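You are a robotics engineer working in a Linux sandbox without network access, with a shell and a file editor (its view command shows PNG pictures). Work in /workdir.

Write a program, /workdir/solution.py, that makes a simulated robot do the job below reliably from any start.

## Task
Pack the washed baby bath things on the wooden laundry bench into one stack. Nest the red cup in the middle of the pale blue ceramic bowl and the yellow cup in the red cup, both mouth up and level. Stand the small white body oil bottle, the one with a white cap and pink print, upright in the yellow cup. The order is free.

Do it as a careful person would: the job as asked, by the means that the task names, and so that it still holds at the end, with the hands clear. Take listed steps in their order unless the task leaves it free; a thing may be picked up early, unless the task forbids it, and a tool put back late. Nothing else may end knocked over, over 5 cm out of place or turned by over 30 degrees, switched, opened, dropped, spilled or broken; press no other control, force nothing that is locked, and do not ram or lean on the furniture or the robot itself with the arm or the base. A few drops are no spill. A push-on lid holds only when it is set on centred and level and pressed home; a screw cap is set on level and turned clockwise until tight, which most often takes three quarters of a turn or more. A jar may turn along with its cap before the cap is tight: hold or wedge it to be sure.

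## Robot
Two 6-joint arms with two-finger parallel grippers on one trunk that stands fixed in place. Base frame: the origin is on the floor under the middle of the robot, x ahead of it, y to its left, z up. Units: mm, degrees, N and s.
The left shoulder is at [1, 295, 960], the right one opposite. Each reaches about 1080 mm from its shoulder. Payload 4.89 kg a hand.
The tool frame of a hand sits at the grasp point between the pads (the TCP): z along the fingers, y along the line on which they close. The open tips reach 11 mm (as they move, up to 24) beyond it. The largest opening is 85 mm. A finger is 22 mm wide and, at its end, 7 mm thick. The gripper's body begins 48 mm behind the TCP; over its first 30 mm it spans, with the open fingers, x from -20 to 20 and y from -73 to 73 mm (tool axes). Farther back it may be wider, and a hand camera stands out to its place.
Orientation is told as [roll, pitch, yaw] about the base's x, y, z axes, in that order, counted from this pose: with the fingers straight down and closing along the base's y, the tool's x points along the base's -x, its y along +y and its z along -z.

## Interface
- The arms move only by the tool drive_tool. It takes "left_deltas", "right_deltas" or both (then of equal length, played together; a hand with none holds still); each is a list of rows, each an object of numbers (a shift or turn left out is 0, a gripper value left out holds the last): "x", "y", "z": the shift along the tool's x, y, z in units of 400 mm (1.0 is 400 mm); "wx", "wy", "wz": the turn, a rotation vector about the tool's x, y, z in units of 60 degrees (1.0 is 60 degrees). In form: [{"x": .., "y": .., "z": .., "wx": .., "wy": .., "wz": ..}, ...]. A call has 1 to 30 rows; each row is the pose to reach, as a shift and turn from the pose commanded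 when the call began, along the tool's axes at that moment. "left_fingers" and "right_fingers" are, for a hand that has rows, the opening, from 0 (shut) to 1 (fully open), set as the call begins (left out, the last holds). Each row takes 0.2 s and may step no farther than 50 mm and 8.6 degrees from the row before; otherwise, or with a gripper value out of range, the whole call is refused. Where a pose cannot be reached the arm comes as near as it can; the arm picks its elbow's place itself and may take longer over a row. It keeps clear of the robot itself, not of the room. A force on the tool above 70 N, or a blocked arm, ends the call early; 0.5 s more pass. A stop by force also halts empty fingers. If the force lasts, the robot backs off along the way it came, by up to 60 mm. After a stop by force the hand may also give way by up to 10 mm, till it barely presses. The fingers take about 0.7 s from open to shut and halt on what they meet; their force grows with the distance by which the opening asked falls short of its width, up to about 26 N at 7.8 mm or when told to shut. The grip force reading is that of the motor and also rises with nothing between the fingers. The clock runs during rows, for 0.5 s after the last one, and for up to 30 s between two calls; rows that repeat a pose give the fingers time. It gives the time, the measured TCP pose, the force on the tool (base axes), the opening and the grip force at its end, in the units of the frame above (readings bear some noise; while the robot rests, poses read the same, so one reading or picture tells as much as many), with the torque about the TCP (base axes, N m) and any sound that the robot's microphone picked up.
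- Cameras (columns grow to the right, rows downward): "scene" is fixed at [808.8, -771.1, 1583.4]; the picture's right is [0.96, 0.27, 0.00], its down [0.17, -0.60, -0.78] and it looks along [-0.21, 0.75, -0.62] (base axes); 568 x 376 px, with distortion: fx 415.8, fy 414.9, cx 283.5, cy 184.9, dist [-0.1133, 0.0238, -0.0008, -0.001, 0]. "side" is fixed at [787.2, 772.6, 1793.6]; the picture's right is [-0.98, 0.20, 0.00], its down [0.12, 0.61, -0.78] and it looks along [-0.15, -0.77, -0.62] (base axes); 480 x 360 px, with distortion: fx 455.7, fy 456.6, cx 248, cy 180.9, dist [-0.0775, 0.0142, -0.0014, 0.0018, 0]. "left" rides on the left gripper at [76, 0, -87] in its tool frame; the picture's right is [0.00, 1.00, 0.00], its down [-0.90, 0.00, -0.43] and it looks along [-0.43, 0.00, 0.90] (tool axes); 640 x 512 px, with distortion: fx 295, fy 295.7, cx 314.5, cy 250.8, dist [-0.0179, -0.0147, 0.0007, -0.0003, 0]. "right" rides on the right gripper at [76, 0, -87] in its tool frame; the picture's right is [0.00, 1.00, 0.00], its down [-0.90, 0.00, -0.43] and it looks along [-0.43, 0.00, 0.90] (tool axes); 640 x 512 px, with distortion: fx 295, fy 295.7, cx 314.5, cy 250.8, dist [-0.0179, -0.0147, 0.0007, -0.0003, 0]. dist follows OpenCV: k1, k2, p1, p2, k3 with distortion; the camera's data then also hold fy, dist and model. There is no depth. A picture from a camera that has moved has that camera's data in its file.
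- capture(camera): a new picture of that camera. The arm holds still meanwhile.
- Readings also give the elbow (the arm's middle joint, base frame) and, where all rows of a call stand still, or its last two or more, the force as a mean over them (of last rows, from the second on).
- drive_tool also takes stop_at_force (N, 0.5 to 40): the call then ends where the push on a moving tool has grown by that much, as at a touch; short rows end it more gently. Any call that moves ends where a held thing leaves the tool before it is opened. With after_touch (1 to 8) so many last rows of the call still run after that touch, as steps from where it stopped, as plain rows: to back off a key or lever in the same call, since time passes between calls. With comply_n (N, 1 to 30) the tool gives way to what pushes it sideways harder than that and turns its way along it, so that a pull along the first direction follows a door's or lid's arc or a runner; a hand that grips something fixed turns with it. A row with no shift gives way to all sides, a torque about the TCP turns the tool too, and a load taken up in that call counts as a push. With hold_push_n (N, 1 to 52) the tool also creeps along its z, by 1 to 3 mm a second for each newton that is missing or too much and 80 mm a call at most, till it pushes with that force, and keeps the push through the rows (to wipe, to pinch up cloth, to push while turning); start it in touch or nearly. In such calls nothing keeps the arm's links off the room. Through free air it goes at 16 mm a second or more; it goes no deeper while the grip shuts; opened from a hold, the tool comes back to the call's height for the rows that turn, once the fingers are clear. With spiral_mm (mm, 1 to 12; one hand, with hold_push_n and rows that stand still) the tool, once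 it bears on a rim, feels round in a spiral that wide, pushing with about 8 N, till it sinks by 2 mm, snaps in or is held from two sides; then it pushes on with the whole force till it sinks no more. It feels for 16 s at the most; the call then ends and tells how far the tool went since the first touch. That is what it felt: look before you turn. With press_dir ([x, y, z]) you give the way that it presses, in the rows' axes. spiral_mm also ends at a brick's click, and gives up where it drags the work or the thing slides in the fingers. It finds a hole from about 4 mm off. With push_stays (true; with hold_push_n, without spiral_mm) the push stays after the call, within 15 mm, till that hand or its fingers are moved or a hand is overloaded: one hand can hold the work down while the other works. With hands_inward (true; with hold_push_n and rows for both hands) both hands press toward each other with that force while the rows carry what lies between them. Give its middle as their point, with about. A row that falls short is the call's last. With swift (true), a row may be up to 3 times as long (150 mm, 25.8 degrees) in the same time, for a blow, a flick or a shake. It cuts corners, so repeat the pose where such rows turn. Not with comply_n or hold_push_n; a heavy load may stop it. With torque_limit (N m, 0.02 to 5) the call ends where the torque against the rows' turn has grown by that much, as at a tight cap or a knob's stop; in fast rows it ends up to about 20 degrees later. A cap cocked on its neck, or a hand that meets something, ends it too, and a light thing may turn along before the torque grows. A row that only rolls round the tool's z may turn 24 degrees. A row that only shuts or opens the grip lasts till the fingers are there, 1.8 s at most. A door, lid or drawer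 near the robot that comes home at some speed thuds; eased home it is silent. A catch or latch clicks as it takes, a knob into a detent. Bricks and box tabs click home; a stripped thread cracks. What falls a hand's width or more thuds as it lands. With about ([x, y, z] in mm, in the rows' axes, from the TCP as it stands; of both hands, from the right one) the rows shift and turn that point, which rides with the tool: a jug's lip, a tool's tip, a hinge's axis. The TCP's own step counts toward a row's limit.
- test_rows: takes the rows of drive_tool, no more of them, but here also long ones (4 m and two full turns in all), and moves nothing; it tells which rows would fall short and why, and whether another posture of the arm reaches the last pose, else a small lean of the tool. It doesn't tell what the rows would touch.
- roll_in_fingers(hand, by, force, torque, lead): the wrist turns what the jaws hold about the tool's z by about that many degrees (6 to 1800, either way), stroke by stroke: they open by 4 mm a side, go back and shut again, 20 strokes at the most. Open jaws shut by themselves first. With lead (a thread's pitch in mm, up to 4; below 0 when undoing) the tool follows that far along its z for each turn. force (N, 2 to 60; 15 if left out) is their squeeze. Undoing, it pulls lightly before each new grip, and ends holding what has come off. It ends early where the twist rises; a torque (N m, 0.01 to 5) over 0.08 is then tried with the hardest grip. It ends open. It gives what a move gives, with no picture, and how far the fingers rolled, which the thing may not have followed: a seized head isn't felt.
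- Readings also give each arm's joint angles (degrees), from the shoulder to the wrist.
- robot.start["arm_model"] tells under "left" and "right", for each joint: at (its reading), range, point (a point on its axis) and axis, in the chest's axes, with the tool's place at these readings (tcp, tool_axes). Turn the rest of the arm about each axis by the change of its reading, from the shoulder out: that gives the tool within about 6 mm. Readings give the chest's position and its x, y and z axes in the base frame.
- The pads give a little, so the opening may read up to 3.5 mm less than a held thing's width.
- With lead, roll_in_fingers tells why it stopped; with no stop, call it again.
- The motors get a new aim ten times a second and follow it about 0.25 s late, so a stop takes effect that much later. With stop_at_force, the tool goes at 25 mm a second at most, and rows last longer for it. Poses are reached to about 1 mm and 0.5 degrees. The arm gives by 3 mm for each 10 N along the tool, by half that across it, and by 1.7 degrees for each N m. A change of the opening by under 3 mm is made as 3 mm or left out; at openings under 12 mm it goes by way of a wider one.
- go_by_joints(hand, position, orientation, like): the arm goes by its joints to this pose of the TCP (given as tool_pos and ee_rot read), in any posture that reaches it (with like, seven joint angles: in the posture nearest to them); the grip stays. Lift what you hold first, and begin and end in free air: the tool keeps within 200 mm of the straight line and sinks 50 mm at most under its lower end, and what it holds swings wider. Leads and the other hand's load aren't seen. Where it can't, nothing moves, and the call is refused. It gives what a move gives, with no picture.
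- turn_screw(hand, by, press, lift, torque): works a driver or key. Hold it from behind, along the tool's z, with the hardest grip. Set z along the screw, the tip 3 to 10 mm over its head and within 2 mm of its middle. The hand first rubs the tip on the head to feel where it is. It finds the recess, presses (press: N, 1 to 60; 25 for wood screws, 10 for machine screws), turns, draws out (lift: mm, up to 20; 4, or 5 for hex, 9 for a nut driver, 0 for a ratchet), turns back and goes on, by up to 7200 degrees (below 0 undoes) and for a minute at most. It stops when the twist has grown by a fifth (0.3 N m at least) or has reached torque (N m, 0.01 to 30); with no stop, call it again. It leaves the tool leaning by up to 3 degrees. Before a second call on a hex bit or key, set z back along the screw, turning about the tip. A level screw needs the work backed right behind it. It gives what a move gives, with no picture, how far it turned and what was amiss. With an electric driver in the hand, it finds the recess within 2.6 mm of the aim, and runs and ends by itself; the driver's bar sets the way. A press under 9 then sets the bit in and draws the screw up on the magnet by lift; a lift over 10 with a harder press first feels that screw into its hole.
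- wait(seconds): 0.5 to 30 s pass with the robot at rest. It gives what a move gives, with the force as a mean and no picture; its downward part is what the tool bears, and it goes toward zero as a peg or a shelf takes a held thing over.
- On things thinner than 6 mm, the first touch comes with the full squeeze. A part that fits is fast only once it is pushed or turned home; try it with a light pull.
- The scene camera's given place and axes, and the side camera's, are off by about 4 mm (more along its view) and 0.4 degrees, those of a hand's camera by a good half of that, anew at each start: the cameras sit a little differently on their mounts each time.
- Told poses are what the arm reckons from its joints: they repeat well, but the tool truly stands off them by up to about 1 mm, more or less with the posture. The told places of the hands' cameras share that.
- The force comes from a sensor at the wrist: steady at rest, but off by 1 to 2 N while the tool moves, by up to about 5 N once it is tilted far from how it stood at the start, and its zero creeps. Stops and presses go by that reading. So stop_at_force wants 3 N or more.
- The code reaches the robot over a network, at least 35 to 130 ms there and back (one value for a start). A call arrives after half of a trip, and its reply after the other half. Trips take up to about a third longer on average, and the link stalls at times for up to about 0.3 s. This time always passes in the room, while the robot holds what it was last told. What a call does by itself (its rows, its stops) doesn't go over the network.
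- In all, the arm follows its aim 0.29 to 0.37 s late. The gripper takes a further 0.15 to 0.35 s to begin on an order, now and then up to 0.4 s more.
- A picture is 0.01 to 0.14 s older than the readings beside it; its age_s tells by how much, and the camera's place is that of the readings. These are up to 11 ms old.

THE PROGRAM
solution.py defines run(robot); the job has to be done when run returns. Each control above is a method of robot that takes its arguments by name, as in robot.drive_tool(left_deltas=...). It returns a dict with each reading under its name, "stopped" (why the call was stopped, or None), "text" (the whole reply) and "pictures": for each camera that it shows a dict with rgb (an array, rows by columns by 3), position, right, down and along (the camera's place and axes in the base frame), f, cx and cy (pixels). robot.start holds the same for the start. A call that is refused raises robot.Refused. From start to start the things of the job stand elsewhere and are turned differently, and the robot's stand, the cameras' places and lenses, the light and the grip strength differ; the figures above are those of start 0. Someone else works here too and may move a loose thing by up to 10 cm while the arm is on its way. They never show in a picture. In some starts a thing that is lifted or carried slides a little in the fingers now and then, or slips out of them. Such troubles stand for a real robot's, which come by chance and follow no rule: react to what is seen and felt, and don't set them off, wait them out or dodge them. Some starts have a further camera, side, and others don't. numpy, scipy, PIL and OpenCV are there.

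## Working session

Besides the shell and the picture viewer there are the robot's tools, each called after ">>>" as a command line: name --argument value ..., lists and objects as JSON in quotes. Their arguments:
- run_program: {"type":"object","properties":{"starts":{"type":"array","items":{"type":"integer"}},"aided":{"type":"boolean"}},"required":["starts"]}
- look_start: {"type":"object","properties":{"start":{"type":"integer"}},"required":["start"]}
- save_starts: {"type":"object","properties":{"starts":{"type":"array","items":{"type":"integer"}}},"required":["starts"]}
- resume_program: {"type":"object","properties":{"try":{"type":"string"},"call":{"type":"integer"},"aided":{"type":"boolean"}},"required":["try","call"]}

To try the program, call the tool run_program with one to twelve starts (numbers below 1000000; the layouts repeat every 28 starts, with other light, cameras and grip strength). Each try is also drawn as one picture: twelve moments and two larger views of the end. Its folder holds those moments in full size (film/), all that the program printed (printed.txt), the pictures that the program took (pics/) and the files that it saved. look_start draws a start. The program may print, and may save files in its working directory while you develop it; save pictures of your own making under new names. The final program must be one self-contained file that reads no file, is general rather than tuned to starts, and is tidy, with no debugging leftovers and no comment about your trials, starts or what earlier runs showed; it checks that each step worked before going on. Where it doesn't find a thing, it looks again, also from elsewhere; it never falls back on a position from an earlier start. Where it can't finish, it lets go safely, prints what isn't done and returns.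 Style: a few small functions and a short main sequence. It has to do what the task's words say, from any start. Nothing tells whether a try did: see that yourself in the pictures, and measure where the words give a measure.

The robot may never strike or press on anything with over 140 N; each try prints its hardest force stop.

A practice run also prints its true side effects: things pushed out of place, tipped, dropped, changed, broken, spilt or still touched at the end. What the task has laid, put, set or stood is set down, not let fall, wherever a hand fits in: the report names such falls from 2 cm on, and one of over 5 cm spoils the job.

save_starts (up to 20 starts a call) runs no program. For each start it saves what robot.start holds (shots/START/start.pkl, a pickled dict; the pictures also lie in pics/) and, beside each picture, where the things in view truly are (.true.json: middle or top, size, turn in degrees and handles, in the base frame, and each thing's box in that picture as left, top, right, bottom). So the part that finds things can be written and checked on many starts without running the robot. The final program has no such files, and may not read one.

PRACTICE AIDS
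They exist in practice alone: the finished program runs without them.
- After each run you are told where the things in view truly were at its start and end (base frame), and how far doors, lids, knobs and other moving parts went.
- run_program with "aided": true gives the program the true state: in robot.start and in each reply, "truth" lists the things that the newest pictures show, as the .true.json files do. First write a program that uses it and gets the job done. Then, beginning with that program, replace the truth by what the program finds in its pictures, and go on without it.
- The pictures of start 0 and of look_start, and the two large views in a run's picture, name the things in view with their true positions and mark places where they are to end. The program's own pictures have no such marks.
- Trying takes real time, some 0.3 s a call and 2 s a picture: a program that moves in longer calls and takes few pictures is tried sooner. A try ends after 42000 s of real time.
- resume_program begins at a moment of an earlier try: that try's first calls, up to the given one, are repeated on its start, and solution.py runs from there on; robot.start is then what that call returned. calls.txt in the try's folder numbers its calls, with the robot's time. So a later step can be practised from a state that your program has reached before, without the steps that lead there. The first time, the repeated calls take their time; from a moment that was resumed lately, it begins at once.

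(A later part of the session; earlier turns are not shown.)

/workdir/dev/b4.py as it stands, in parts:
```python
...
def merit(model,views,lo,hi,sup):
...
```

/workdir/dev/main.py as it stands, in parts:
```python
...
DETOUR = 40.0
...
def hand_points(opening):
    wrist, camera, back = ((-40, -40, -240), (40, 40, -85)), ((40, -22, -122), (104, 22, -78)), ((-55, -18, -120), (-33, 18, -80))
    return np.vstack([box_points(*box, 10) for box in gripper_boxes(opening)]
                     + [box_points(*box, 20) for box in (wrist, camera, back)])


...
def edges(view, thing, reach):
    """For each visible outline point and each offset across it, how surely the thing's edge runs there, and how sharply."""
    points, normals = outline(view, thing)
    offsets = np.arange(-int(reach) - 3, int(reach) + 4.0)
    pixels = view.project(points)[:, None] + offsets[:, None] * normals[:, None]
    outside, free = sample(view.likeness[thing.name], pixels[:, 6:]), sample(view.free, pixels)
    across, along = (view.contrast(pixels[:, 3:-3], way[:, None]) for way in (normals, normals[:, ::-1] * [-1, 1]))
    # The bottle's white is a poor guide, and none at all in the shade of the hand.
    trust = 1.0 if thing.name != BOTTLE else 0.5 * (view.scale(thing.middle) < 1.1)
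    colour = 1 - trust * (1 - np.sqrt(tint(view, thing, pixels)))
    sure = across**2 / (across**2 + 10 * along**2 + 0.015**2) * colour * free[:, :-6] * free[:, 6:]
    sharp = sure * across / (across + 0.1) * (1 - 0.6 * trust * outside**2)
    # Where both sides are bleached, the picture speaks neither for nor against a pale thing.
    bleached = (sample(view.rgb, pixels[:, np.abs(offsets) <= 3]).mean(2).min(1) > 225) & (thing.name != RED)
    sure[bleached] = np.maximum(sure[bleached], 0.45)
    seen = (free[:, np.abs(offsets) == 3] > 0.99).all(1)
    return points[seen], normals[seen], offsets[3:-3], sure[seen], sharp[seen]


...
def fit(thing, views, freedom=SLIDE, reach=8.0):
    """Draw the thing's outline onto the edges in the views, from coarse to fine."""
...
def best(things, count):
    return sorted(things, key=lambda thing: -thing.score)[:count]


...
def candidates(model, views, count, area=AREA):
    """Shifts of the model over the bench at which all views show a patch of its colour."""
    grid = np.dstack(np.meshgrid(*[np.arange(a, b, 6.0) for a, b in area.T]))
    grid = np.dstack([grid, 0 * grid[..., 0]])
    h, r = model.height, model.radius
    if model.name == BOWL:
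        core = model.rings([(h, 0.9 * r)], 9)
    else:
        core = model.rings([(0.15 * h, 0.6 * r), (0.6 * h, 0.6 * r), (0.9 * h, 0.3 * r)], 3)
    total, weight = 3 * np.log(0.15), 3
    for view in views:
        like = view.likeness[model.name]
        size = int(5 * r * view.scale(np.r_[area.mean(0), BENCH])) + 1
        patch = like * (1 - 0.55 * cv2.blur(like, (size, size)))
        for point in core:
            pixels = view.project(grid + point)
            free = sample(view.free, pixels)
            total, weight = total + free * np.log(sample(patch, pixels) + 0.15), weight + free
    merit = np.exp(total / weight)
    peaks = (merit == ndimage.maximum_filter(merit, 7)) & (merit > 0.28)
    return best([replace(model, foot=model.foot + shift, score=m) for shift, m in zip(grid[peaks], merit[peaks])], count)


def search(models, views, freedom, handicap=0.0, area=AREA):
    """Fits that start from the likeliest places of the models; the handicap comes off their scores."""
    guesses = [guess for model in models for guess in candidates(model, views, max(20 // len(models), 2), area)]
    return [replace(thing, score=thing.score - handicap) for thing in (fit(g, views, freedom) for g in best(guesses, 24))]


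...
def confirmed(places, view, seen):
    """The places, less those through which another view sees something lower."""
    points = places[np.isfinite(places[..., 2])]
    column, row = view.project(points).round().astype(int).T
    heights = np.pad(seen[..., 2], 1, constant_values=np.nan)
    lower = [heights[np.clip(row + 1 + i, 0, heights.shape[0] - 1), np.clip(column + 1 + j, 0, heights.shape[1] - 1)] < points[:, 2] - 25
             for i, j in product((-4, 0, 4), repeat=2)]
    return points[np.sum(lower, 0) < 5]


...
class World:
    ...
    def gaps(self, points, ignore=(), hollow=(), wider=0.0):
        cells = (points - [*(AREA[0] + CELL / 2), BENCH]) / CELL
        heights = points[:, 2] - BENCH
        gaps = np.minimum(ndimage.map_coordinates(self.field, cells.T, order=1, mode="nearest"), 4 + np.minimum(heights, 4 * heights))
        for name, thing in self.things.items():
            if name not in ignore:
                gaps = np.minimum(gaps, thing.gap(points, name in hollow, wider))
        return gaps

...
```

```bash
cd /workdir/dev; sed -n 660,950p main.py
```

```text
    options = dict(ignore=[name] + (stack if name != BOTTLE else []), hollow=stack)
    ways = [(np.inf, 0)]
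    for yaw in range(-165, 166, 15):
        pose = setting_pose(plan, foot, yaw)
        above = raised(pose, hover_rise(foot))
        if reachable(hand, pose) and reachable(hand, above):
            cost = cramped(world.room(hand, pose, plan.grip.release, **options)) + strain(hand, above)
            ways.append((cost + (laying_cost(world, plan, pose) if plan.grip.lays else 0), yaw))
    return min(ways)


def with_pick(world, thing, plan, tried):
    """The plan with the best pose at which to take the thing; poses near those tried before cost more."""
    hand, grip, ways = plan.hand, plan.grip, [replace(plan, cost=np.inf)]
    for yaw in range(-180, 180, 10):
        tool = thing.frame @ axes(np.r_[0, 0, 0, upright_turn(plan.load, yaw)])
        if tool[2, 2] > -0.4 or abs(tool[2, 1]) > 0.3:
            continue
        pose = grasp_pose(thing, plan, turn_of(tool))
        way = [raised(pose, rise) for rise in (0, 18, grip.lift)]
        if all(reachable(hand, p) for p in way):
            room = min(world.room(hand, p, grip.approach, ignore=[thing.name], hollow=world.stacked) for p in way)
            repeats = sum(old.hand == hand and np.abs(old.pose - pose).max() < 25 for old in tried)
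            ways.append(replace(plan, cost=plan.cost + cramped(room) + strain(hand, way[-1]) + 15 * repeats, pose=pose))
    return min(ways, key=lambda way: way.cost)


def plan_transfer(world, thing, tried, limit):
    """The best way under the cost limit to bring the thing into the stack, or first onto a handier spot."""
    spots = [spot for spot in world.free_spots(thing) if thing.tilt > 10 or np.linalg.norm(spot - thing.foot) > 80]
    options = []
    for hold, nests in holds(thing.name):
        plan = with_pick(world, thing, hold, tried)
        options += [plan] * nests + [replace(plan, cost=plan.cost + DETOUR + i, spot=spot) for i, spot in enumerate(spots)]
    chosen, lowest = None, limit
    for plan in sorted(options, key=lambda plan: plan.cost):
        if plan.cost < lowest and (cost := plan.cost + setting_yaw(world, plan)[0]) < lowest:
            chosen, lowest = plan, cost
    if chosen is None:
        raise Setback(f"there is too little room to take the {thing.name}")
    return chosen


def route(world, hand, start, goal, opening, load):
    """Poses that lead to the goal, as low over the bench as leaves good room."""
    margin, options = (50, {}) if load is None else (25, dict(ignore=[load.name], wider=60))
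    routes = []
    for level in np.arange(BENCH + (170 if load is None else 90), BENCH + 340, 20):
        way = [start] + [raised(p, max(level - p[2], 0)) for p in (start, goal)] + [goal]
        poses = [within_reach(hand, pose) for pose in path(way, 28)]
        lack = np.array([max(margin - world.room(hand, p, opening, load, **options), 0) for p in poses])
        routes.append(((lack**2).sum() + 2 * level, poses))
    return min(routes, key=lambda route: route[0])[1]


# ---------------------------------------------------------------- driving the robot

class Arms:
    """The robot's controls in terms of poses, the plan of the thing that is held, and the name of one that fell."""

    def __init__(self, robot):
        self.robot, self.readings, self.held, self.fallen = robot, robot.start, None, None
        self.errors = {hand: mount_error(self.picture(hand), self.pose(hand), self.opening(hand)) for hand in SIDE}

    def pose(self, hand):
        return np.r_[self.readings[hand + "_tool_pos"], self.readings[hand + "_ee_rot"]]

    def opening(self, hand):
        return self.readings[hand + "_opening"]

    def picture(self, camera):
        return self.robot.capture(camera=camera)["pictures"][camera]

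    def look(self, hand):
        picture = self.picture(hand)
        view, tool = View(picture, self.errors[hand]), tool_of(picture, self.pose(hand))
        for box in gripper_boxes(self.opening(hand)):
            view.hide(tool[:3] + box_points(*box, 15) @ axes(tool).T)
        return view

    def drive(self, hand, poses, **options):
        start = self.pose(hand)
        rows = []
        for pose in poses:
            shift = (pose - start)[:3] @ axes(start) / 400
            turn = Rotation.from_matrix(axes(start).T @ axes(pose)).as_rotvec(degrees=True) / 60
            rows.append(dict(zip(("x", "y", "z", "wx", "wy", "wz"), np.r_[shift, turn].tolist())))
        self.readings = self.robot.drive_tool(**{hand + "_deltas": rows}, **options)
        if self.held and self.opening(self.held.hand) < self.held.grip.width - 7.5:
            self.fallen, self.held = self.held.load.name, None
            raise Setback(f"the {self.fallen} slipped out of the fingers")

    def follow(self, hand, poses, **options):
        """Go through the poses; False if something stopped the hand or it fell short."""
        for first in range(0, len(poses), 28):
            rows = poses[first:first + 28]
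            self.drive(hand, rows + rows[-1:], **options)
            miss = np.abs(self.pose(hand) - rows[-1])
            if self.readings["stopped"] or miss[:3].max() > 8 or miss[3:].max() > 3:
                return False
        return True

    def move(self, hand, *way, **options):
        poses = [within_reach(hand, pose) for pose in path([self.pose(hand), *way], 30)]
        if not self.follow(hand, poses, **options):
            raise Setback(f"the {hand} hand did not get where it was sent")

    def fingers(self, hand, opening):
        self.drive(hand, [self.pose(hand)] * 6, **{hand + "_fingers": opening / 85})

    def travel(self, world, hand, goal):
        opening, load = round(min(self.opening(hand), 85)), self.held and self.held.load
        self.move(hand, *route(world, hand, self.pose(hand), goal, opening, load))

    def park(self, hand):
        """Let go of anything, rise straight out of the things, and go back beside the robot."""
        if self.readings[hand + "_finger_force"] > 3:
            self.fingers(hand, min(self.opening(hand) + 10, 85))
        rest, pose = np.array([430, 480 * SIDE[hand], BENCH + 300, 0, 0, 0.0]), self.pose(hand)
        if np.abs(pose - rest).max() > 5:
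            self.move(hand, raised(pose, max(BENCH + 260 - pose[2], 0)), rest)
        if self.opening(hand) < 84:
            self.fingers(hand, 85)


# ---------------------------------------------------------------- the steps of the job

def survey(arms, attempt, trails):
    """Look over the bench with both hands, from other places at each attempt."""
    dx, dy, dz = [(0, 0, 0), (-15, -60, -20), (-30, 70, 0), (-45, 0, -20)][attempt % 4]
    sets = []
    for hand, y in (("left", 70), ("right", -200)):
        views = []
        for ahead, aside in ((-30, 70), (0, 0), (65, 30)):
            pose = np.array([675 + dx + ahead, y + dy + aside * SIDE[hand], BENCH + 360 + dz, 0, -15, 0.0])
            arms.move(hand, pose)
            views.append(arms.look(hand))
        arms.park(hand)
        sets.append(views)
    views = [view for first, _, last in sets for view in (first, last)]
    stack, loose = find_all(views, trails)
    (left, by_left), (right, by_right) = [(middle, surface(middle, [first, last])) for first, middle, last in sets]
    points = np.vstack([confirmed(by_left, right, by_right), confirmed(by_right, left, by_left)])
    return World(views, stack, loose, points)


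def sight(world, thing, view):
    """The thing's place by a look from close by, which has to bear out where it was thought to be."""
    upright = thing.tilt < 1
    freedom = SLIDE if upright else SWIVEL
    seen = fit(thing, [view], freedom, reach=5)
    if seen.score < (0.43 if upright else 0.53) or apart(seen, thing) > 14:
        raise Setback(f"the {thing.name} is not where it was")
    return fit(seen, [view] + world.views, freedom, reach=3) if thing.name == BOTTLE else seen


def pick(arms, world, thing, plan):
    hand, grip = plan.hand, plan.grip
    arms.fingers(hand, grip.approach)
    arms.travel(world, hand, raised(plan.pose, grip.lift))
    thing = sight(world, thing, arms.look(hand))
    pose = grasp_pose(thing, plan, plan.pose[3:])
    arms.move(hand, raised(pose, grip.lift - 15), pose, stop_at_force=6)
    if thing.tilt < 1 and apart(sight(world, thing, arms.look(hand)), thing) > 5:
        raise Setback(f"the {thing.name} is not between the fingers")
    arms.fingers(hand, grip.width - 10)
    if not -6 < arms.opening(hand) - grip.width < 3:
        raise Setback(f"the fingers did not close on the {thing.name}")
    arms.held = replace(plan, pose=pose)
    arms.move(hand, raised(pose, grip.lift))


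def watch_load(arms, view):
    """Follow a slide or a turn of the load in the fingers, and mask the load in the view."""
    pose = arms.pose(arms.held.hand)
    x, y, z = axes(pose).T
    # A cup is held by its rim and can turn any way; the bottle lies flat between the pads.
    flat = np.array([[*y, 0, 0, 0], [*x, 0, 0, 0], [*z, 0, 0, 0], [0, 0, 0, *y]])
    freedom = flat if arms.held.load.name == BOTTLE else FREE
    still, fits = fit(arms.held.load.in_base(pose), [view], flat[:1], reach=1.5), []
    for rise, lean in ((7, 0), (0, 0), (-7, 0), (-14, 0), (-3, 13), (-3, -13), (-3, 24), (-3, -24)):
        axis = Rotation.from_rotvec(lean * y, degrees=True).apply(still.axis)
        foot = still.foot + arms.held.grip.height * (still.axis - axis) + rise * UP
        fits.append(fit(replace(still, foot=foot, axis=axis), [view], freedom, reach=4))
    slid = best(fits, 1)[0]
    if slid.score > max(1.07 * still.score, 0.45):
        arms.held = replace(arms.held, load=slid.in_tool(pose))
    view.hide(arms.held.load.in_base(pose).rings())


def watch_stack(world, view):
    """Bring the places of the bowl and of what is nested in it up to date."""
    bowl = fit(world.things[BOWL], [view], reach=5)
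    if bowl.score < 0.62:
        bowl = find_bowl([view], around([bowl.foot], 130))
    stack = find_stack(bowl, [view], world.stacked)
    world.things.update({thing.name: thing for thing in stack})
    if len(stack) < len(world.stacked):
        raise Setback(f"the {STACK[len(stack)]} is not seated in the {stack[-1].name}")


def lower(arms, pose):
    """Lower the load gently towards the pose; True if it came to bear at about that height."""
    hand = arms.held.hand
    start, near = arms.pose(hand), raised(pose, 20)
    rows = path([start, raised(pose, start[2] - pose[2]), near], 10) + path([near, raised(pose, -10)], 2)
    arms.follow(hand, rows, stop_at_force=4)
    return bool(arms.readings["stopped"]) and arms.pose(hand)[2] - pose[2] < 19


def release(arms):
    plan, arms.held, arms.fallen = arms.held, None, None
    arms.fingers(plan.hand, plan.grip.release)
    arms.move(plan.hand, raised(arms.pose(plan.hand), 80))


def place(arms, world):
    """Carry the load over its place, aim by sight and set it down."""
    hand, name, yaw = arms.held.hand, arms.held.load.name, None
    for _ in range(6):
        if yaw is None:
            cost, yaw = setting_yaw(world, arms.held)
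            if not np.isfinite(cost):
                raise Setback(f"there is no room to set the {name} down")
        foot = target(world, arms.held)
        aim = setting_pose(arms.held, foot, yaw)
        arms.travel(world, hand, raised(aim, hover_rise(foot)))
        view = arms.look(hand)
        watch_load(arms, view)
        if arms.held.spot is None:
            watch_stack(world, view)
        pose = setting_pose(arms.held, target(world, arms.held), yaw)
        shift = np.abs(pose - aim).max()
        if shift > 15:
            yaw = None
        elif shift < 4:
            if lower(arms, pose):
                return release(arms)
            arms.move(hand, raised(pose, hover_rise(foot)))
    raise Setback(f"the {name} would not go into its place")


def build(arms, world, tried, trails, limit):
    """Add the missing things to the stack, as far as can be done without a fresh survey."""
    for name in STACK[len(world.stacked):]:
        if name not in world.things:
            raise Setback(f"the {name} is not to be seen")
        plan = plan_transfer(world, world.things[name], tried, limit)
        tried.append(plan)
        arms.park("left" if plan.hand == "right" else "right")
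        pick(arms, world, world.things[name], plan)
        trails[name] = [world.things[name].middle, target(world, plan)]
        place(arms, world)
        if plan.spot is not None:
            return
        world.stacked.append(name)
        watch_stack(world, arms.look(plan.hand))


def withdraw(arms, world):
    """Put whatever is still held back where it was taken, and take both hands away."""
    if arms.held:
        arms.travel(world, arms.held.hand, raised(arms.held.pose, arms.held.grip.lift))
        lower(arms, arms.held.pose)
        release(arms)
    for hand in SIDE:
        arms.park(hand)


def run(robot):
    arms, world, tried, trails, missing = Arms(robot), None, [], {}, STACK[1:]
    for attempt in range(ATTEMPTS):
        try:
            withdraw(arms, world)
            world = survey(arms, attempt, trails)
            # What fell into its place is set down anew, unless it is the yellow cup, whose rim is out of reach there.
            if world.stacked[-1] == arms.fallen != YELLOW and attempt < ATTEMPTS // 2:
                world.stacked.pop()
            missing = STACK[len(world.stacked):]
            if not missing:
                print("The stack is complete.")
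                return
            if attempt < ATTEMPTS - 2:
                # An awkward plan is accepted only once further looks have shown nothing better.
                build(arms, world, tried, trails, limit=DETOUR * (1 + attempt))
        except (Setback, robot.Refused) as trouble:
            print(f"Looking again: {trouble}.")
    print(f"Not done: at the last look the stack still lacked the {', the '.join(missing)}.")
```

```bash
cd /workdir/dev && python - <<'EOF'
s=open('main.py').read()
def rep(a,b):
    global s
    assert s.count(a)==1,a
    s=s.replace(a,b)
rep('''    wrist, camera, back = ((-40, -40, -240), (40, 40, -85)), ((40, -22, -122), (104, 22, -78)), ((-55, -18, -120), (-33, 18, -80))
''','''    wrist = (-40, -40, -240), (40, 40, -85)
    camera = (40, -22, -122), (104, 22, -78)
    back = (-55, -18, -120), (-33, 18, -80)
''')
rep('''    """For each visible outline point and each offset across it, how surely the thing's edge runs there, and how sharply."""''',
    '''    """For each visible outline point and each offset across it, how surely and how sharply an edge runs there."""''')
rep('''    return best([replace(model, foot=model.foot + shift, score=m) for shift, m in zip(grid[peaks], merit[peaks])], count)
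''','''    guesses = [replace(model, foot=model.foot + shift, score=m) for shift, m in zip(grid[peaks], merit[peaks])]
    return best(guesses, count)
''')
rep('''    return [replace(thing, score=thing.score - handicap) for thing in (fit(g, views, freedom) for g in best(guesses, 24))]
''','''    fits = [fit(guess, views, freedom) for guess in best(guesses, 24)]
    return [replace(thing, score=thing.score - handicap) for thing in fits]
''')
rep('''    lower = [heights[np.clip(row + 1 + i, 0, heights.shape[0] - 1), np.clip(column + 1 + j, 0, heights.shape[1] - 1)] < points[:, 2] - 25
             for i, j in product((-4, 0, 4), repeat=2)]
    return points[np.sum(lower, 0) < 5]
''','''    nearby = [heights[np.clip(row + 1 + i, 0, heights.shape[0] - 1), np.clip(column + 1 + j, 0, heights.shape[1] - 1)]
              for i, j in product((-4, 0, 4), repeat=2)]
    return points[np.sum(nearby < points[None, :, 2] - 25, 0) < 5]
''')
rep('''        gaps = np.minimum(ndimage.map_coordinates(self.field, cells.T, order=1, mode="nearest"), 4 + np.minimum(heights, 4 * heights))
''','''        gaps = ndimage.map_coordinates(self.field, cells.T, order=1, mode="nearest")
        gaps = np.minimum(gaps, 4 + np.minimum(heights, 4 * heights))
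''')
rep('''        options += [plan] * nests + [replace(plan, cost=plan.cost + DETOUR + i, spot=spot) for i, spot in enumerate(spots)]
''','''        options += [plan] if nests else []
        options += [replace(plan, cost=plan.cost + DETOUR + i, spot=spot) for i, spot in enumerate(spots)]
''')
rep("np.sum(nearby < points[None, :, 2] - 25, 0) < 5","np.sum(np.array(nearby) < points[:, 2] - 25, 0) < 5")
open('main.py','w').write(s)
EOF
awk 'length>120{print FILENAME": "FNR": "length}' main.py; python -c "import main" && cp main.py main_v11.py && cp main.py ../solution.py; diff main_v10.py main.py; grep -n -i -E 'truth|open\(|pickle|start [0-9]' ../solution.py
```

```text
177c177,179
<     wrist, camera, back = ((-40, -40, -240), (40, 40, -85)), ((40, -22, -122), (104, 22, -78)), ((-55, -18, -120), (-33, 18, -80))
---
>     wrist = (-40, -40, -240), (40, 40, -85)
>     camera = (40, -22, -122), (104, 22, -78)
>     back = (-55, -18, -120), (-33, 18, -80)
333c335
<     """For each visible outline point and each offset across it, how surely the thing's edge runs there, and how sharply."""
---
>     """For each visible outline point and each offset across it, how surely and how sharply an edge runs there."""
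411c413,414
<     return best([replace(model, foot=model.foot + shift, score=m) for shift, m in zip(grid[peaks], merit[peaks])], count)
---
>     guesses = [replace(model, foot=model.foot + shift, score=m) for shift, m in zip(grid[peaks], merit[peaks])]
>     return best(guesses, count)
417c420,421
<     return [replace(thing, score=thing.score - handicap) for thing in (fit(g, views, freedom) for g in best(guesses, 24))]
---
>     fits = [fit(guess, views, freedom) for guess in best(guesses, 24)]
>     return [replace(thing, score=thing.score - handicap) for thing in fits]
523,525c527,529
<     lower = [heights[np.clip(row + 1 + i, 0, heights.shape[0] - 1), np.clip(column + 1 + j, 0, heights.shape[1] - 1)] < points[:, 2] - 25
<              for i, j in product((-4, 0, 4), repeat=2)]
<     return points[np.sum(lower, 0) < 5]
---
>     nearby = [heights[np.clip(row + 1 + i, 0, heights.shape[0] - 1), np.clip(column + 1 + j, 0, heights.shape[1] - 1)]
>               for i, j in product((-4, 0, 4), repeat=2)]
>     return points[np.sum(np.array(nearby) < points[:, 2] - 25, 0) < 5]
557c561,562
<         gaps = np.minimum(ndimage.map_coordinates(self.field, cells.T, order=1, mode="nearest"), 4 + np.minimum(heights, 4 * heights))
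---
>         gaps = ndimage.map_coordinates(self.field, cells.T, order=1, mode="nearest")
>         gaps = np.minimum(gaps, 4 + np.minimum(heights, 4 * heights))
693c698,699
<         options += [plan] * nests + [replace(plan, cost=plan.cost + DETOUR + i, spot=spot) for i, spot in enumerate(spots)]
---
>         options += [plan] if nests else []
>         options += [replace(plan, cost=plan.cost + DETOUR + i, spot=spot) for i, spot in enumerate(spots)]
```

>>> run_program --starts '[308,309,310,311,312,313,314,315,316,317]' --aided false

```text
start 308: the program ran to its end; ended at 161 s after 75 calls; force stops 0; side effects: none; picture: runs/022_start308/film.png
truly, at the start (base frame, mm): stacking cup middle [873.0, 0.0, 923.0], turned 177.0 degrees; rinse bowl middle [636.0, 8.0, 930.0], turned -23.0 degrees; stacking cup middle [665.0, -334.0, 923.0], turned 70.0 degrees; travel bottle middle [645.0, -152.0, 952.0], turned 17.0 degrees; yellow cup top [665.0, -334.0, 904.0], turned 70.0 degrees; travel bottle cap middle [645.0, -152.0, 999.0], turned 17.0 degrees; rechargeable battery middle [760.0, -415.0, 911.0], turned -90.0 degrees; rechargeable battery middle [760.0, -360.0, 911.0], turned -90.0 degrees; leather shoe middle [694.0, 272.0, 949.0], turned 2.0 degrees; battery tray middle [760.0, -360.0, 906.0], turned -90.0 degrees; alkaline battery middle [760.0, -305.0, 911.0], turned -90.0 degrees; battery tester button middle [786.0, -182.0, 921.0], slid to -0.0 (shut 0.0, open 3.0); leather shoe middle [801.0, 262.0, 949.0], turned 2.0 degrees
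truly, at the end (base frame, mm): stacking cup middle [636.0, 9.0, 927.0], turned 166.0 degrees; rinse bowl middle [636.0, 8.0, 930.0], turned -23.0 degrees; stacking cup middle [636.0, 9.0, 931.0], turned 101.0 degrees; travel bottle middle [636.0, 7.0, 964.0], turned 38.0 degrees; yellow cup top [636.0, 9.0, 912.0], turned 101.0 degrees; leather shoe middle [694.0, 272.0, 949.0], turned 2.0 degrees; rechargeable battery middle [760.0, -415.0, 911.0], turned -90.0 degrees
truly, parts that move: battery tester button slides from 0 (shut) to 3 (open) mm: -0 at the start, -0 to -0 on the way, -0 at the end; polishing brush turns from 0 (shut) to 360 (open) degrees: -0 at the start, -0 to -0 on the way, -0 at the end; shoe polisher switch slides from 0 (shut) to 12 (open) mm: 0 at the start, 0 to 0 on the way, 0 at the end; battery charger switch slides from 0 (shut) to 12 (open) mm: 0 at the start, 0 to 0 on the way, 0 at the end; tester slot spring slides from 0 (shut) to 4 (open) mm: -0 at the start, -0 to -0 on the way, -0 at the end; detector test button slides from 0 (shut) to 3 (open) mm: -0 at the start, -0 to -0 on the way, -0 at the end; detector battery lid turns from 0 (shut) to 105 (open) degrees: -0 at the start, -0 to -0 on the way, -0 at the end; charger left slot spring slides from 0 (shut) to 4 (open) mm: -0 at the start, -0 to -0 on the way, -0 at the end
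The stack is complete.

start 309: the program ran to its end; ended at 211 s after 93 calls; force stops 0; side effects: none; picture: runs/022_start309/film.png
truly, at the start (base frame, mm): stacking cup middle [804.0, -56.0, 923.0], turned 90.0 degrees; rinse bowl middle [668.0, 24.0, 930.0], turned 154.0 degrees; stacking cup middle [640.0, -308.0, 923.0], turned 156.0 degrees; travel bottle middle [604.0, -117.0, 952.0], turned -106.0 degrees; yellow cup top [640.0, -308.0, 904.0], turned 156.0 degrees; travel bottle cap middle [604.0, -117.0, 999.0], turned -106.0 degrees; alkaline battery middle [760.0, -305.0, 911.0], turned -90.0 degrees; rechargeable battery middle [760.0, -360.0, 911.0], turned -90.0 degrees; battery tray middle [760.0, -360.0, 906.0], turned -90.0 degrees; rechargeable battery middle [760.0, -415.0, 911.0], turned -90.0 degrees; battery tester button middle [786.0, -182.0, 921.0], slid to -0.0 (shut 0.0, open 3.0); battery tester middle [802.0, -200.0, 915.0], turned -90.0 degrees
truly, at the end (base frame, mm): stacking cup middle [668.0, 25.0, 927.0], turned 101.0 degrees; rinse bowl middle [668.0, 25.0, 930.0], turned 154.0 degrees; stacking cup middle [668.0, 25.0, 931.0], turned -174.0 degrees; travel bottle middle [668.0, 24.0, 964.0], turned -98.0 degrees; yellow cup top [668.0, 25.0, 912.0], turned -174.0 degrees; leather shoe middle [694.0, 272.0, 949.0], turned 2.0 degrees; rechargeable battery middle [760.0, -415.0, 911.0], turned -90.0 degrees
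truly, parts that move: battery tester button slides from 0 (shut) to 3 (open) mm: -0 at the start, -0 to -0 on the way, -0 at the end; polishing brush turns from 0 (shut) to 360 (open) degrees: -0 at the start, -0 to -0 on the way, -0 at the end; shoe polisher switch slides from 0 (shut) to 12 (open) mm: 0 at the start, 0 to 0 on the way, 0 at the end; battery charger switch slides from 0 (shut) to 12 (open) mm: 0 at the start, 0 to 0 on the way, 0 at the end; tester slot spring slides from 0 (shut) to 4 (open) mm: -0 at the start, -0 to -0 on the way, -0 at the end; detector test button slides from 0 (shut) to 3 (open) mm: -0 at the start, -0 to -0 on the way, -0 at the end; detector battery lid turns from 0 (shut) to 105 (open) degrees: -0 at the start, -0 to -0 on the way, -0 at the end; charger left slot spring slides from 0 (shut) to 4 (open) mm: -0 at the start, -0 to -0 on the way, -0 at the end
Looking again: the red cup is not where it was.
The stack is complete.

start 310: the program ran to its end; ended at 215 s after 94 calls; force stops 0; side effects: none; picture: runs/022_start310/film.png
truly, at the start (base frame, mm): stacking cup middle [836.0, 78.0, 923.0], turned -16.0 degrees; rinse bowl middle [694.0, 58.0, 930.0], turned 146.0 degrees; stacking cup middle [661.0, -163.0, 923.0], turned 113.0 degrees; travel bottle middle [900.0, -55.0, 952.0], turned 106.0 degrees; yellow cup top [661.0, -163.0, 904.0], turned 113.0 degrees; alkaline battery middle [810.0, -255.0, 911.0], turned -90.0 degrees; rechargeable battery middle [810.0, -310.0, 911.0], turned -90.0 degrees; leather shoe middle [744.0, 322.0, 949.0], turned 2.0 degrees
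truly, at the end (base frame, mm): stacking cup middle [692.0, 57.0, 927.0], turned -20.0 degrees; rinse bowl middle [693.0, 57.0, 930.0], turned 146.0 degrees; stacking cup middle [692.0, 57.0, 931.0], turned 142.0 degrees; travel bottle middle [690.0, 57.0, 964.0], turned 118.0 degrees; yellow cup top [692.0, 57.0, 912.0], turned 142.0 degrees; leather shoe middle [744.0, 322.0, 949.0], turned 2.0 degrees
truly, parts that move: polishing brush turns from 0 (shut) to 360 (open) degrees: -0 at the start, -0 to -0 on the way, -0 at the end; battery tester button slides from 0 (shut) to 3 (open) mm: -0 at the start, -0 to -0 on the way, -0 at the end; tester slot spring slides from 0 (shut) to 4 (open) mm: -0 at the start, -0 to -0 on the way, -0 at the end; battery charger switch slides from 0 (shut) to 12 (open) mm: 0 at the start, 0 to 0 on the way, 0 at the end; charger left slot spring slides from 0 (shut) to 4 (open) mm: -0 at the start, -0 to -0 on the way, -0 at the end; shoe polisher switch slides from 0 (shut) to 12 (open) mm: 0 at the start, 0 to 0 on the way, 0 at the end; detector test button slides from 0 (shut) to 3 (open) mm: -0 at the start, -0 to -0 on the way, -0 at the end; detector battery lid turns from 0 (shut) to 105 (open) degrees: -0 at the start, -0 to -0 on the way, -0 at the end
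Looking again: the yellow cup is not where it was.
The stack is complete.

start 311: the program ran to its end; ended at 227 s after 96 calls; force stops 0; side effects: none; picture: runs/022_start311/film.png
truly, at the start (base frame, mm): stacking cup middle [863.0, 110.0, 923.0], turned 0.0 degrees; rinse bowl middle [708.0, 68.0, 930.0], turned -128.0 degrees; stacking cup middle [662.0, -327.0, 923.0], turned -161.0 degrees; travel bottle middle [1025.0, 65.0, 952.0], turned 47.0 degrees; yellow cup top [662.0, -327.0, 904.0], turned -161.0 degrees; leather shoe middle [744.0, 322.0, 949.0], turned 2.0 degrees; alkaline battery middle [810.0, -255.0, 911.0], turned -90.0 degrees; leather shoe middle [851.0, 312.0, 949.0], turned 2.0 degrees; rechargeable battery middle [810.0, -310.0, 911.0], turned -90.0 degrees; battery tray middle [810.0, -310.0, 906.0], turned -90.0 degrees; rechargeable battery middle [810.0, -365.0, 911.0], turned -90.0 degrees
truly, at the end (base frame, mm): stacking cup middle [708.0, 67.0, 927.0], turned 4.0 degrees; rinse bowl middle [708.0, 67.0, 930.0], turned -128.0 degrees; stacking cup middle [707.0, 68.0, 931.0], turned -131.0 degrees; travel bottle middle [708.0, 67.0, 964.0], turned 32.0 degrees; yellow cup top [708.0, 68.0, 912.0], turned -131.0 degrees; leather shoe middle [744.0, 322.0, 949.0], turned 2.0 degrees
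truly, parts that move: polishing brush turns from 0 (shut) to 360 (open) degrees: -0 at the start, -0 to -0 on the way, -0 at the end; battery tester button slides from 0 (shut) to 3 (open) mm: -0 at the start, -0 to -0 on the way, -0 at the end; tester slot spring slides from 0 (shut) to 4 (open) mm: -0 at the start, -0 to -0 on the way, -0 at the end; battery charger switch slides from 0 (shut) to 12 (open) mm: 0 at the start, 0 to 0 on the way, 0 at the end; shoe polisher switch slides from 0 (shut) to 12 (open) mm: 0 at the start, 0 to 0 on the way, 0 at the end; detector test button slides from 0 (shut) to 3 (open) mm: -0 at the start, -0 to -0 on the way, -0 at the end; detector battery lid turns from 0 (shut) to 105 (open) degrees: -0 at the start, -0 to -0 on the way, -0 at the end; charger left slot spring slides from 0 (shut) to 4 (open) mm: -0 at the start, -0 to -0 on the way, -0 at the end
Looking again: the red cup is not where it was.
The stack is complete.

start 312: the program ran to its end; ended at 220 s after 97 calls; force stops 0; side effects: none; picture: runs/022_start312/film.png
truly, at the start (base frame, mm): stacking cup middle [872.0, 49.0, 923.0], turned -2.0 degrees; rinse bowl middle [654.0, 48.0, 930.0], turned 162.0 degrees; stacking cup middle [608.0, -218.0, 923.0], turned 108.0 degrees; travel bottle middle [795.0, 54.0, 952.0], turned 46.0 degrees; yellow cup top [608.0, -218.0, 904.0], turned 108.0 degrees; rechargeable battery middle [760.0, -310.0, 911.0], turned -90.0 degrees; rechargeable battery middle [760.0, -365.0, 911.0], turned -90.0 degrees; alkaline battery middle [760.0, -255.0, 911.0], turned -90.0 degrees; battery tray middle [760.0, -310.0, 906.0], turned -90.0 degrees; tester slot spring middle [776.0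, -180.0, 926.0], slid to -0.0 (shut 0.0, open 4.0); battery tester button middle [786.0, -132.0, 921.0], slid to -0.0 (shut 0.0, open 3.0); battery tester middle [802.0, -150.0, 915.0], turned -90.0 degrees
truly, at the end (base frame, mm): stacking cup middle [656.0, 46.0, 927.0], turned -67.0 degrees; rinse bowl middle [655.0, 48.0, 930.0], turned 163.0 degrees; stacking cup middle [656.0, 47.0, 931.0], turned 138.0 degrees; travel bottle middle [656.0, 46.0, 964.0], turned 47.0 degrees; yellow cup top [656.0, 47.0, 912.0], turned 138.0 degrees; leather shoe middle [694.0, 322.0, 949.0], turned 2.0 degrees
truly, parts that move: tester slot spring slides from 0 (shut) to 4 (open) mm: -0 at the start, -0 to -0 on the way, -0 at the end; battery tester button slides from 0 (shut) to 3 (open) mm: -0 at the start, -0 to -0 on the way, -0 at the end; polishing brush turns from 0 (shut) to 360 (open) degrees: -0 at the start, -0 to -0 on the way, -0 at the end; shoe polisher switch slides from 0 (shut) to 12 (open) mm: 0 at the start, 0 to 0 on the way, 0 at the end; battery charger switch slides from 0 (shut) to 12 (open) mm: 0 at the start, 0 to 0 on the way, 0 at the end; charger left slot spring slides from 0 (shut) to 4 (open) mm: -0 at the start, -0 to -0 on the way, -0 at the end; charger right slot spring slides from 0 (shut) to 4 (open) mm: -0 at the start, -0 to -0 on the way, -0 at the end; detector test button slides from 0 (shut) to 3 (open) mm: -0 at the start, -0 to -0 on the way, -0 at the end
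Looking again: the yellow cup is not where it was.
The stack is complete.

start 313: the program ran to its end; ended at 226 s after 98 calls; force stops 0; side effects: none; picture: runs/022_start313/film.png
truly, at the start (base frame, mm): stacking cup middle [913.0, 110.0, 923.0], turned 0.0 degrees; rinse bowl middle [751.0, 54.0, 930.0], turned -129.0 degrees; stacking cup middle [736.0, -191.0, 923.0], turned 149.0 degrees; travel bottle middle [988.0, 63.0, 952.0], turned -28.0 degrees; yellow cup top [736.0, -191.0, 904.0], turned 149.0 degrees
truly, at the end (base frame, mm): stacking cup middle [748.0, 54.0, 927.0], turned -66.0 degrees; rinse bowl middle [749.0, 57.0, 930.0], turned -129.0 degrees; stacking cup middle [748.0, 54.0, 931.0], turned 175.0 degrees; travel bottle middle [747.0, 55.0, 964.0], turned -22.0 degrees; yellow cup top [748.0, 54.0, 912.0], turned 175.0 degrees
truly, parts that move: battery tester button slides from 0 (shut) to 3 (open) mm: -0 at the start, -0 to -0 on the way, -0 at the end; polishing brush turns from 0 (shut) to 360 (open) degrees: -0 at the start, -0 to -0 on the way, -0 at the end; tester slot spring slides from 0 (shut) to 4 (open) mm: -0 at the start, -0 to -0 on the way, -0 at the end; detector test button slides from 0 (shut) to 3 (open) mm: -0 at the start, -0 to -0 on the way, -0 at the end; detector battery lid turns from 0 (shut) to 105 (open) degrees: -0 at the start, -0 to -0 on the way, -0 at the end; battery charger switch slides from 0 (shut) to 12 (open) mm: 0 at the start, 0 to 0 on the way, 0 at the end; charger left slot spring slides from 0 (shut) to 4 (open) mm: -0 at the start, -0 to -0 on the way, -0 at the end; charger right slot spring slides from 0 (shut) to 4 (open) mm: -0 at the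 start, -0 to -0 on the way, -0 at the end
Looking again: the yellow cup is not where it was.
The stack is complete.

start 314: the program ran to its end; ended at 205 s after 93 calls; force stops 0; side effects: none; picture: runs/022_start314/film.png
truly, at the start (base frame, mm): stacking cup middle [813.0, 60.0, 923.0], turned 0.0 degrees; rinse bowl middle [820.0, -65.0, 930.0], turned 175.0 degrees; stacking cup middle [644.0, -56.0, 923.0], turned -44.0 degrees; travel bottle middle [1011.0, -18.0, 952.0], turned 1.0 degrees; yellow cup top [644.0, -56.0, 904.0], turned -44.0 degrees; tester slot spring middle [776.0, -230.0, 926.0], slid to -0.0 (shut 0.0, open 4.0); battery tester button middle [786.0, -182.0, 921.0], slid to -0.0 (shut 0.0, open 3.0); alkaline battery middle [760.0, -305.0, 911.0], turned -90.0 degrees; battery tester middle [802.0, -200.0, 915.0], turned -90.0 degrees; rechargeable battery middle [760.0, -360.0, 911.0], turned -90.0 degrees; battery tray middle [760.0, -360.0, 906.0], turned -90.0 degrees; leather shoe middle [694.0, 272.0, 949.0], turned 2.0 degrees; rechargeable battery middle [760.0, -415.0, 911.0], turned -90.0 degrees
truly, at the end (base frame, mm): stacking cup middle [820.0, -68.0, 927.0], turned -59.0 degrees; rinse bowl middle [820.0, -67.0, 930.0], turned 175.0 degrees; stacking cup middle [820.0, -67.0, 931.0], turned -52.0 degrees; travel bottle middle [817.0, -69.0, 964.0], turned -28.0 degrees; yellow cup top [820.0, -67.0, 912.0], turned -52.0 degrees; leather shoe middle [694.0, 272.0, 949.0], turned 2.0 degrees; rechargeable battery middle [760.0, -415.0, 911.0], turned -90.0 degrees
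truly, parts that move: tester slot spring slides from 0 (shut) to 4 (open) mm: -0 at the start, -0 to -0 on the way, -0 at the end; battery tester button slides from 0 (shut) to 3 (open) mm: -0 at the start, -0 to -0 on the way, -0 at the end; polishing brush turns from 0 (shut) to 360 (open) degrees: -0 at the start, -0 to -0 on the way, -0 at the end; shoe polisher switch slides from 0 (shut) to 12 (open) mm: 0 at the start, 0 to 0 on the way, 0 at the end; battery charger switch slides from 0 (shut) to 12 (open) mm: 0 at the start, 0 to 0 on the way, 0 at the end; charger left slot spring slides from 0 (shut) to 4 (open) mm: -0 at the start, -0 to -0 on the way, -0 at the end; detector test button slides from 0 (shut) to 3 (open) mm: -0 at the start, -0 to -0 on the way, -0 at the end; detector battery lid turns from 0 (shut) to 105 (open) degrees: -0 at the start, -0 to -0 on the way, -0 at the end
Looking again: the red cup is not where it was.
The stack is complete.

start 315: the program ran to its end; ended at 175 s after 78 calls; force stops 0; side effects: none; picture: runs/022_start315/film.png
truly, at the start (base frame, mm): stacking cup middle [821.0, -12.0, 923.0], turned 0.0 degrees; rinse bowl middle [680.0, 27.0, 930.0], turned -73.0 degrees; stacking cup middle [629.0, -376.0, 923.0], turned -96.0 degrees; travel bottle middle [925.0, 23.0, 952.0], turned -111.0 degrees; yellow cup top [629.0, -376.0, 904.0], turned -96.0 degrees; alkaline battery middle [760.0, -305.0, 911.0], turned -90.0 degrees; rechargeable battery middle [760.0, -360.0, 911.0], turned -90.0 degrees; battery tray middle [760.0, -360.0, 906.0], turned -90.0 degrees; rechargeable battery middle [760.0, -415.0, 911.0], turned -90.0 degrees; battery tester button middle [786.0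, -182.0, 921.0], slid to -0.0 (shut 0.0, open 3.0)
truly, at the end (base frame, mm): stacking cup middle [677.0, 27.0, 927.0], turned 7.0 degrees; rinse bowl middle [679.0, 27.0, 930.0], turned -73.0 degrees; stacking cup middle [677.0, 27.0, 931.0], turned -49.0 degrees; travel bottle middle [674.0, 26.0, 964.0], turned -107.0 degrees; yellow cup top [677.0, 27.0, 912.0], turned -49.0 degrees; leather shoe middle [694.0, 272.0, 949.0], turned 2.0 degrees; rechargeable battery middle [760.0, -415.0, 911.0], turned -90.0 degrees
truly, parts that move: battery tester button slides from 0 (shut) to 3 (open) mm: -0 at the start, -0 to -0 on the way, -0 at the end; polishing brush turns from 0 (shut) to 360 (open) degrees: -0 at the start, -0 to -0 on the way, -0 at the end; shoe polisher switch slides from 0 (shut) to 12 (open) mm: 0 at the start, 0 to 0 on the way, 0 at the end; battery charger switch slides from 0 (shut) to 12 (open) mm: 0 at the start, 0 to 0 on the way, 0 at the end; tester slot spring slides from 0 (shut) to 4 (open) mm: -0 at the start, -0 to -0 on the way, -0 at the end; detector test button slides from 0 (shut) to 3 (open) mm: -0 at the start, -0 to -0 on the way, -0 at the end; detector battery lid turns from 0 (shut) to 105 (open) degrees: -0 at the start, -0 to -0 on the way, -0 at the end; charger right slot spring slides from 0 (shut) to 4 (open) mm: -0 at the start, -0 to -0 on the way, -0 at the end
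The stack is complete.

start 316: the program ran to its end; ended at 210 s after 93 calls; force stops 0; side effects: none; picture: runs/022_start316/film.png
truly, at the start (base frame, mm): stacking cup middle [863.0, 160.0, 923.0], turned 0.0 degrees; rinse bowl middle [797.0, 44.0, 930.0], turned -89.0 degrees; stacking cup middle [674.0, -69.0, 923.0], turned -124.0 degrees; travel bottle middle [898.0, -16.0, 952.0], turned 101.0 degrees; yellow cup top [674.0, -69.0, 904.0], turned -124.0 degrees
truly, at the end (base frame, mm): stacking cup middle [796.0, 44.0, 927.0], turned -76.0 degrees; rinse bowl middle [797.0, 44.0, 930.0], turned -89.0 degrees; stacking cup middle [796.0, 44.0, 931.0], turned -118.0 degrees; travel bottle middle [793.0, 43.0, 964.0], turned 113.0 degrees; yellow cup top [796.0, 44.0, 912.0], turned -118.0 degrees; leather shoe middle [744.0, 372.0, 949.0], turned 2.0 degrees
truly, parts that move: battery tester button slides from 0 (shut) to 3 (open) mm: -0 at the start, -0 to -0 on the way, -0 at the end; tester slot spring slides from 0 (shut) to 4 (open) mm: -0 at the start, -0 to -0 on the way, -0 at the end; battery charger switch slides from 0 (shut) to 12 (open) mm: 0 at the start, 0 to 0 on the way, 0 at the end; polishing brush turns from 0 (shut) to 360 (open) degrees: -0 at the start, -0 to -0 on the way, -0 at the end; charger left slot spring slides from 0 (shut) to 4 (open) mm: -0 at the start, -0 to -0 on the way, -0 at the end; charger right slot spring slides from 0 (shut) to 4 (open) mm: -0 at the start, -0 to -0 on the way, -0 at the end; detector test button slides from 0 (shut) to 3 (open) mm: -0 at the start, -0 to -0 on the way, -0 at the end; detector battery lid turns from 0 (shut) to 105 (open) degrees: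 -0 at the start, -0 to -0 on the way, -0 at the end
Looking again: the red cup is not where it was.
The stack is complete.

start 317: the program ran to its end; ended at 183 s after 78 calls; force stops 0; side effects: none; picture: runs/022_start317/film.png
truly, at the start (base frame, mm): stacking cup middle [893.0, 60.0, 923.0], turned -9.0 degrees; rinse bowl middle [749.0, -58.0, 930.0], turned -109.0 degrees; stacking cup middle [733.0, -195.0, 923.0], turned -140.0 degrees; travel bottle middle [1002.0, 12.0, 952.0], turned 158.0 degrees; yellow cup top [733.0, -195.0, 904.0], turned -140.0 degrees
truly, at the end (base frame, mm): stacking cup middle [748.0, -56.0, 927.0], turned -68.0 degrees; rinse bowl middle [749.0, -57.0, 930.0], turned -109.0 degrees; stacking cup middle [748.0, -56.0, 931.0], turned -144.0 degrees; travel bottle middle [748.0, -55.0, 964.0], turned 148.0 degrees; yellow cup top [748.0, -56.0, 912.0], turned -144.0 degrees
truly, parts that move: polishing brush turns from 0 (shut) to 360 (open) degrees: -0 at the start, -0 to -0 on the way, -0 at the end; shoe polisher switch slides from 0 (shut) to 12 (open) mm: 0 at the start, 0 to 0 on the way, 0 at the end; tester slot spring slides from 0 (shut) to 4 (open) mm: -0 at the start, -0 to -0 on the way, -0 at the end; battery tester button slides from 0 (shut) to 3 (open) mm: -0 at the start, -0 to -0 on the way, -0 at the end; detector test button slides from 0 (shut) to 3 (open) mm: -0 at the start, -0 to -0 on the way, -0 at the end; battery charger switch slides from 0 (shut) to 12 (open) mm: 0 at the start, 0 to 0 on the way, 0 at the end; charger left slot spring slides from 0 (shut) to 4 (open) mm: -0 at the start, -0 to -0 on the way, -0 at the end; charger right slot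 spring slides from 0 (shut) to 4 (open) mm: -0 at the start, -0 to -0 on the way, -0 at the end
The stack is complete.
```

View /workdir/runs/022_start309/film.png

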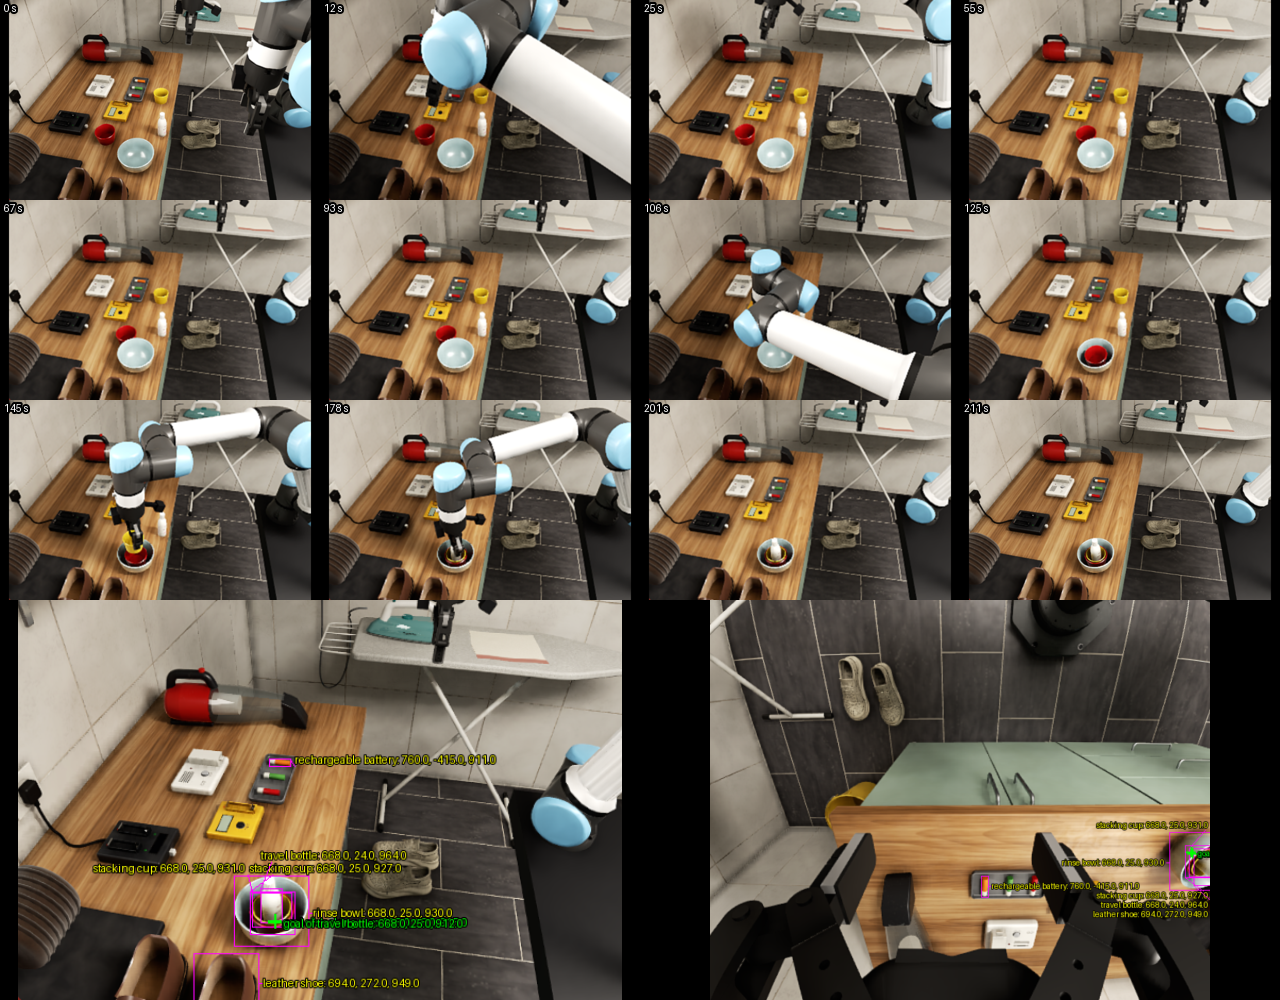

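```bash
cd /workdir/runs; ls 022_start309 022_start309/pics 022_start309/film; sed -n 1,45p 022_start309/calls.txt | cut -c1-160
```

```text
022_start309:
calls.txt
film
film.png
pics
printed.txt
solution.py

022_start309/film:
00_0s.png
01_12s.png
02_25s.png
03_55s.png
04_67s.png
05_93s.png
06_106s.png
07_125s.png
08_145s.png
09_178s.png
10_201s.png
11_211s.png

022_start309/pics:
000_left.json
000_left.png
000_right.json
000_right.png
000_scene.json
000_scene.png
000_side.json
000_side.png
001_left.json
001_left.png
002_right.json
002_right.png
007_left.json
007_left.png
010_left.json
010_left.png
012_left.json
012_left.png
016_right.json
016_right.png
018_right.json
018_right.png
021_right.json
021_right.png
027_right.json
027_right.png
031_left.json
031_left.png
034_left.json
034_left.png
036_left.json
036_left.png
040_right.json
040_right.png
042_right.json
042_right.png
045_right.json
045_right.png
051_left.json
051_left.png
053_left.json
053_left.png
058_left.json
058_left.png
063_left.json
063_left.png
070_right.json
070_right.png
072_right.json
072_right.png
077_right.json
077_right.png
082_right.json
082_right.png
085_right.json
085_right.png
088_right.json
088_right.png
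092_right.json
092_right.png
097_right.json
097_right.png
102_left.json
102_left.png
104_left.json
104_left.png
106_left.json
106_left.png
110_right.json
110_right.png
112_right.json
112_right.png
114_right.json
114_right.png
1 0.1 s capture
2 0.2 s capture
3 4.2 s drive_tool
4 6.8 s drive_tool
5 10.5 s drive_tool
6 10.6 s capture
7 12.1 s drive_tool
8 12.2 s capture
9 13.7 s drive_tool
10 13.8 s capture
11 18.3 s drive_tool
12 21.4 s drive_tool
13 21.5 s capture
14 23.1 s drive_tool
15 23.2 s capture
16 24.7 s drive_tool
17 24.8 s capture
18 28.7 s drive_tool
19 43.2 s drive_tool
20 49.2 s drive_tool
21 49.3 s capture
22 55.3 s drive_tool
23 59.3 s drive_tool
24 59.4 s capture
25 60.9 s drive_tool
26 61.0 s capture
27 62.5 s drive_tool
28 62.6 s capture
29 67.3 s drive_tool
30 70.1 s drive_tool
31 70.2 s capture
32 71.7 s drive_tool
33 71.8 s capture
34 73.3 s drive_tool
35 73.3 s capture
36 76.9 s drive_tool
37 93.0 s drive_tool
38 99.4 s drive_tool
39 99.5 s capture
40 102.1 s drive_tool
41 102.2 s capture
42 104.6 s drive_tool
43 105.9 s drive_tool
44 108.7 s drive_tool
45 108.7 s capture
```

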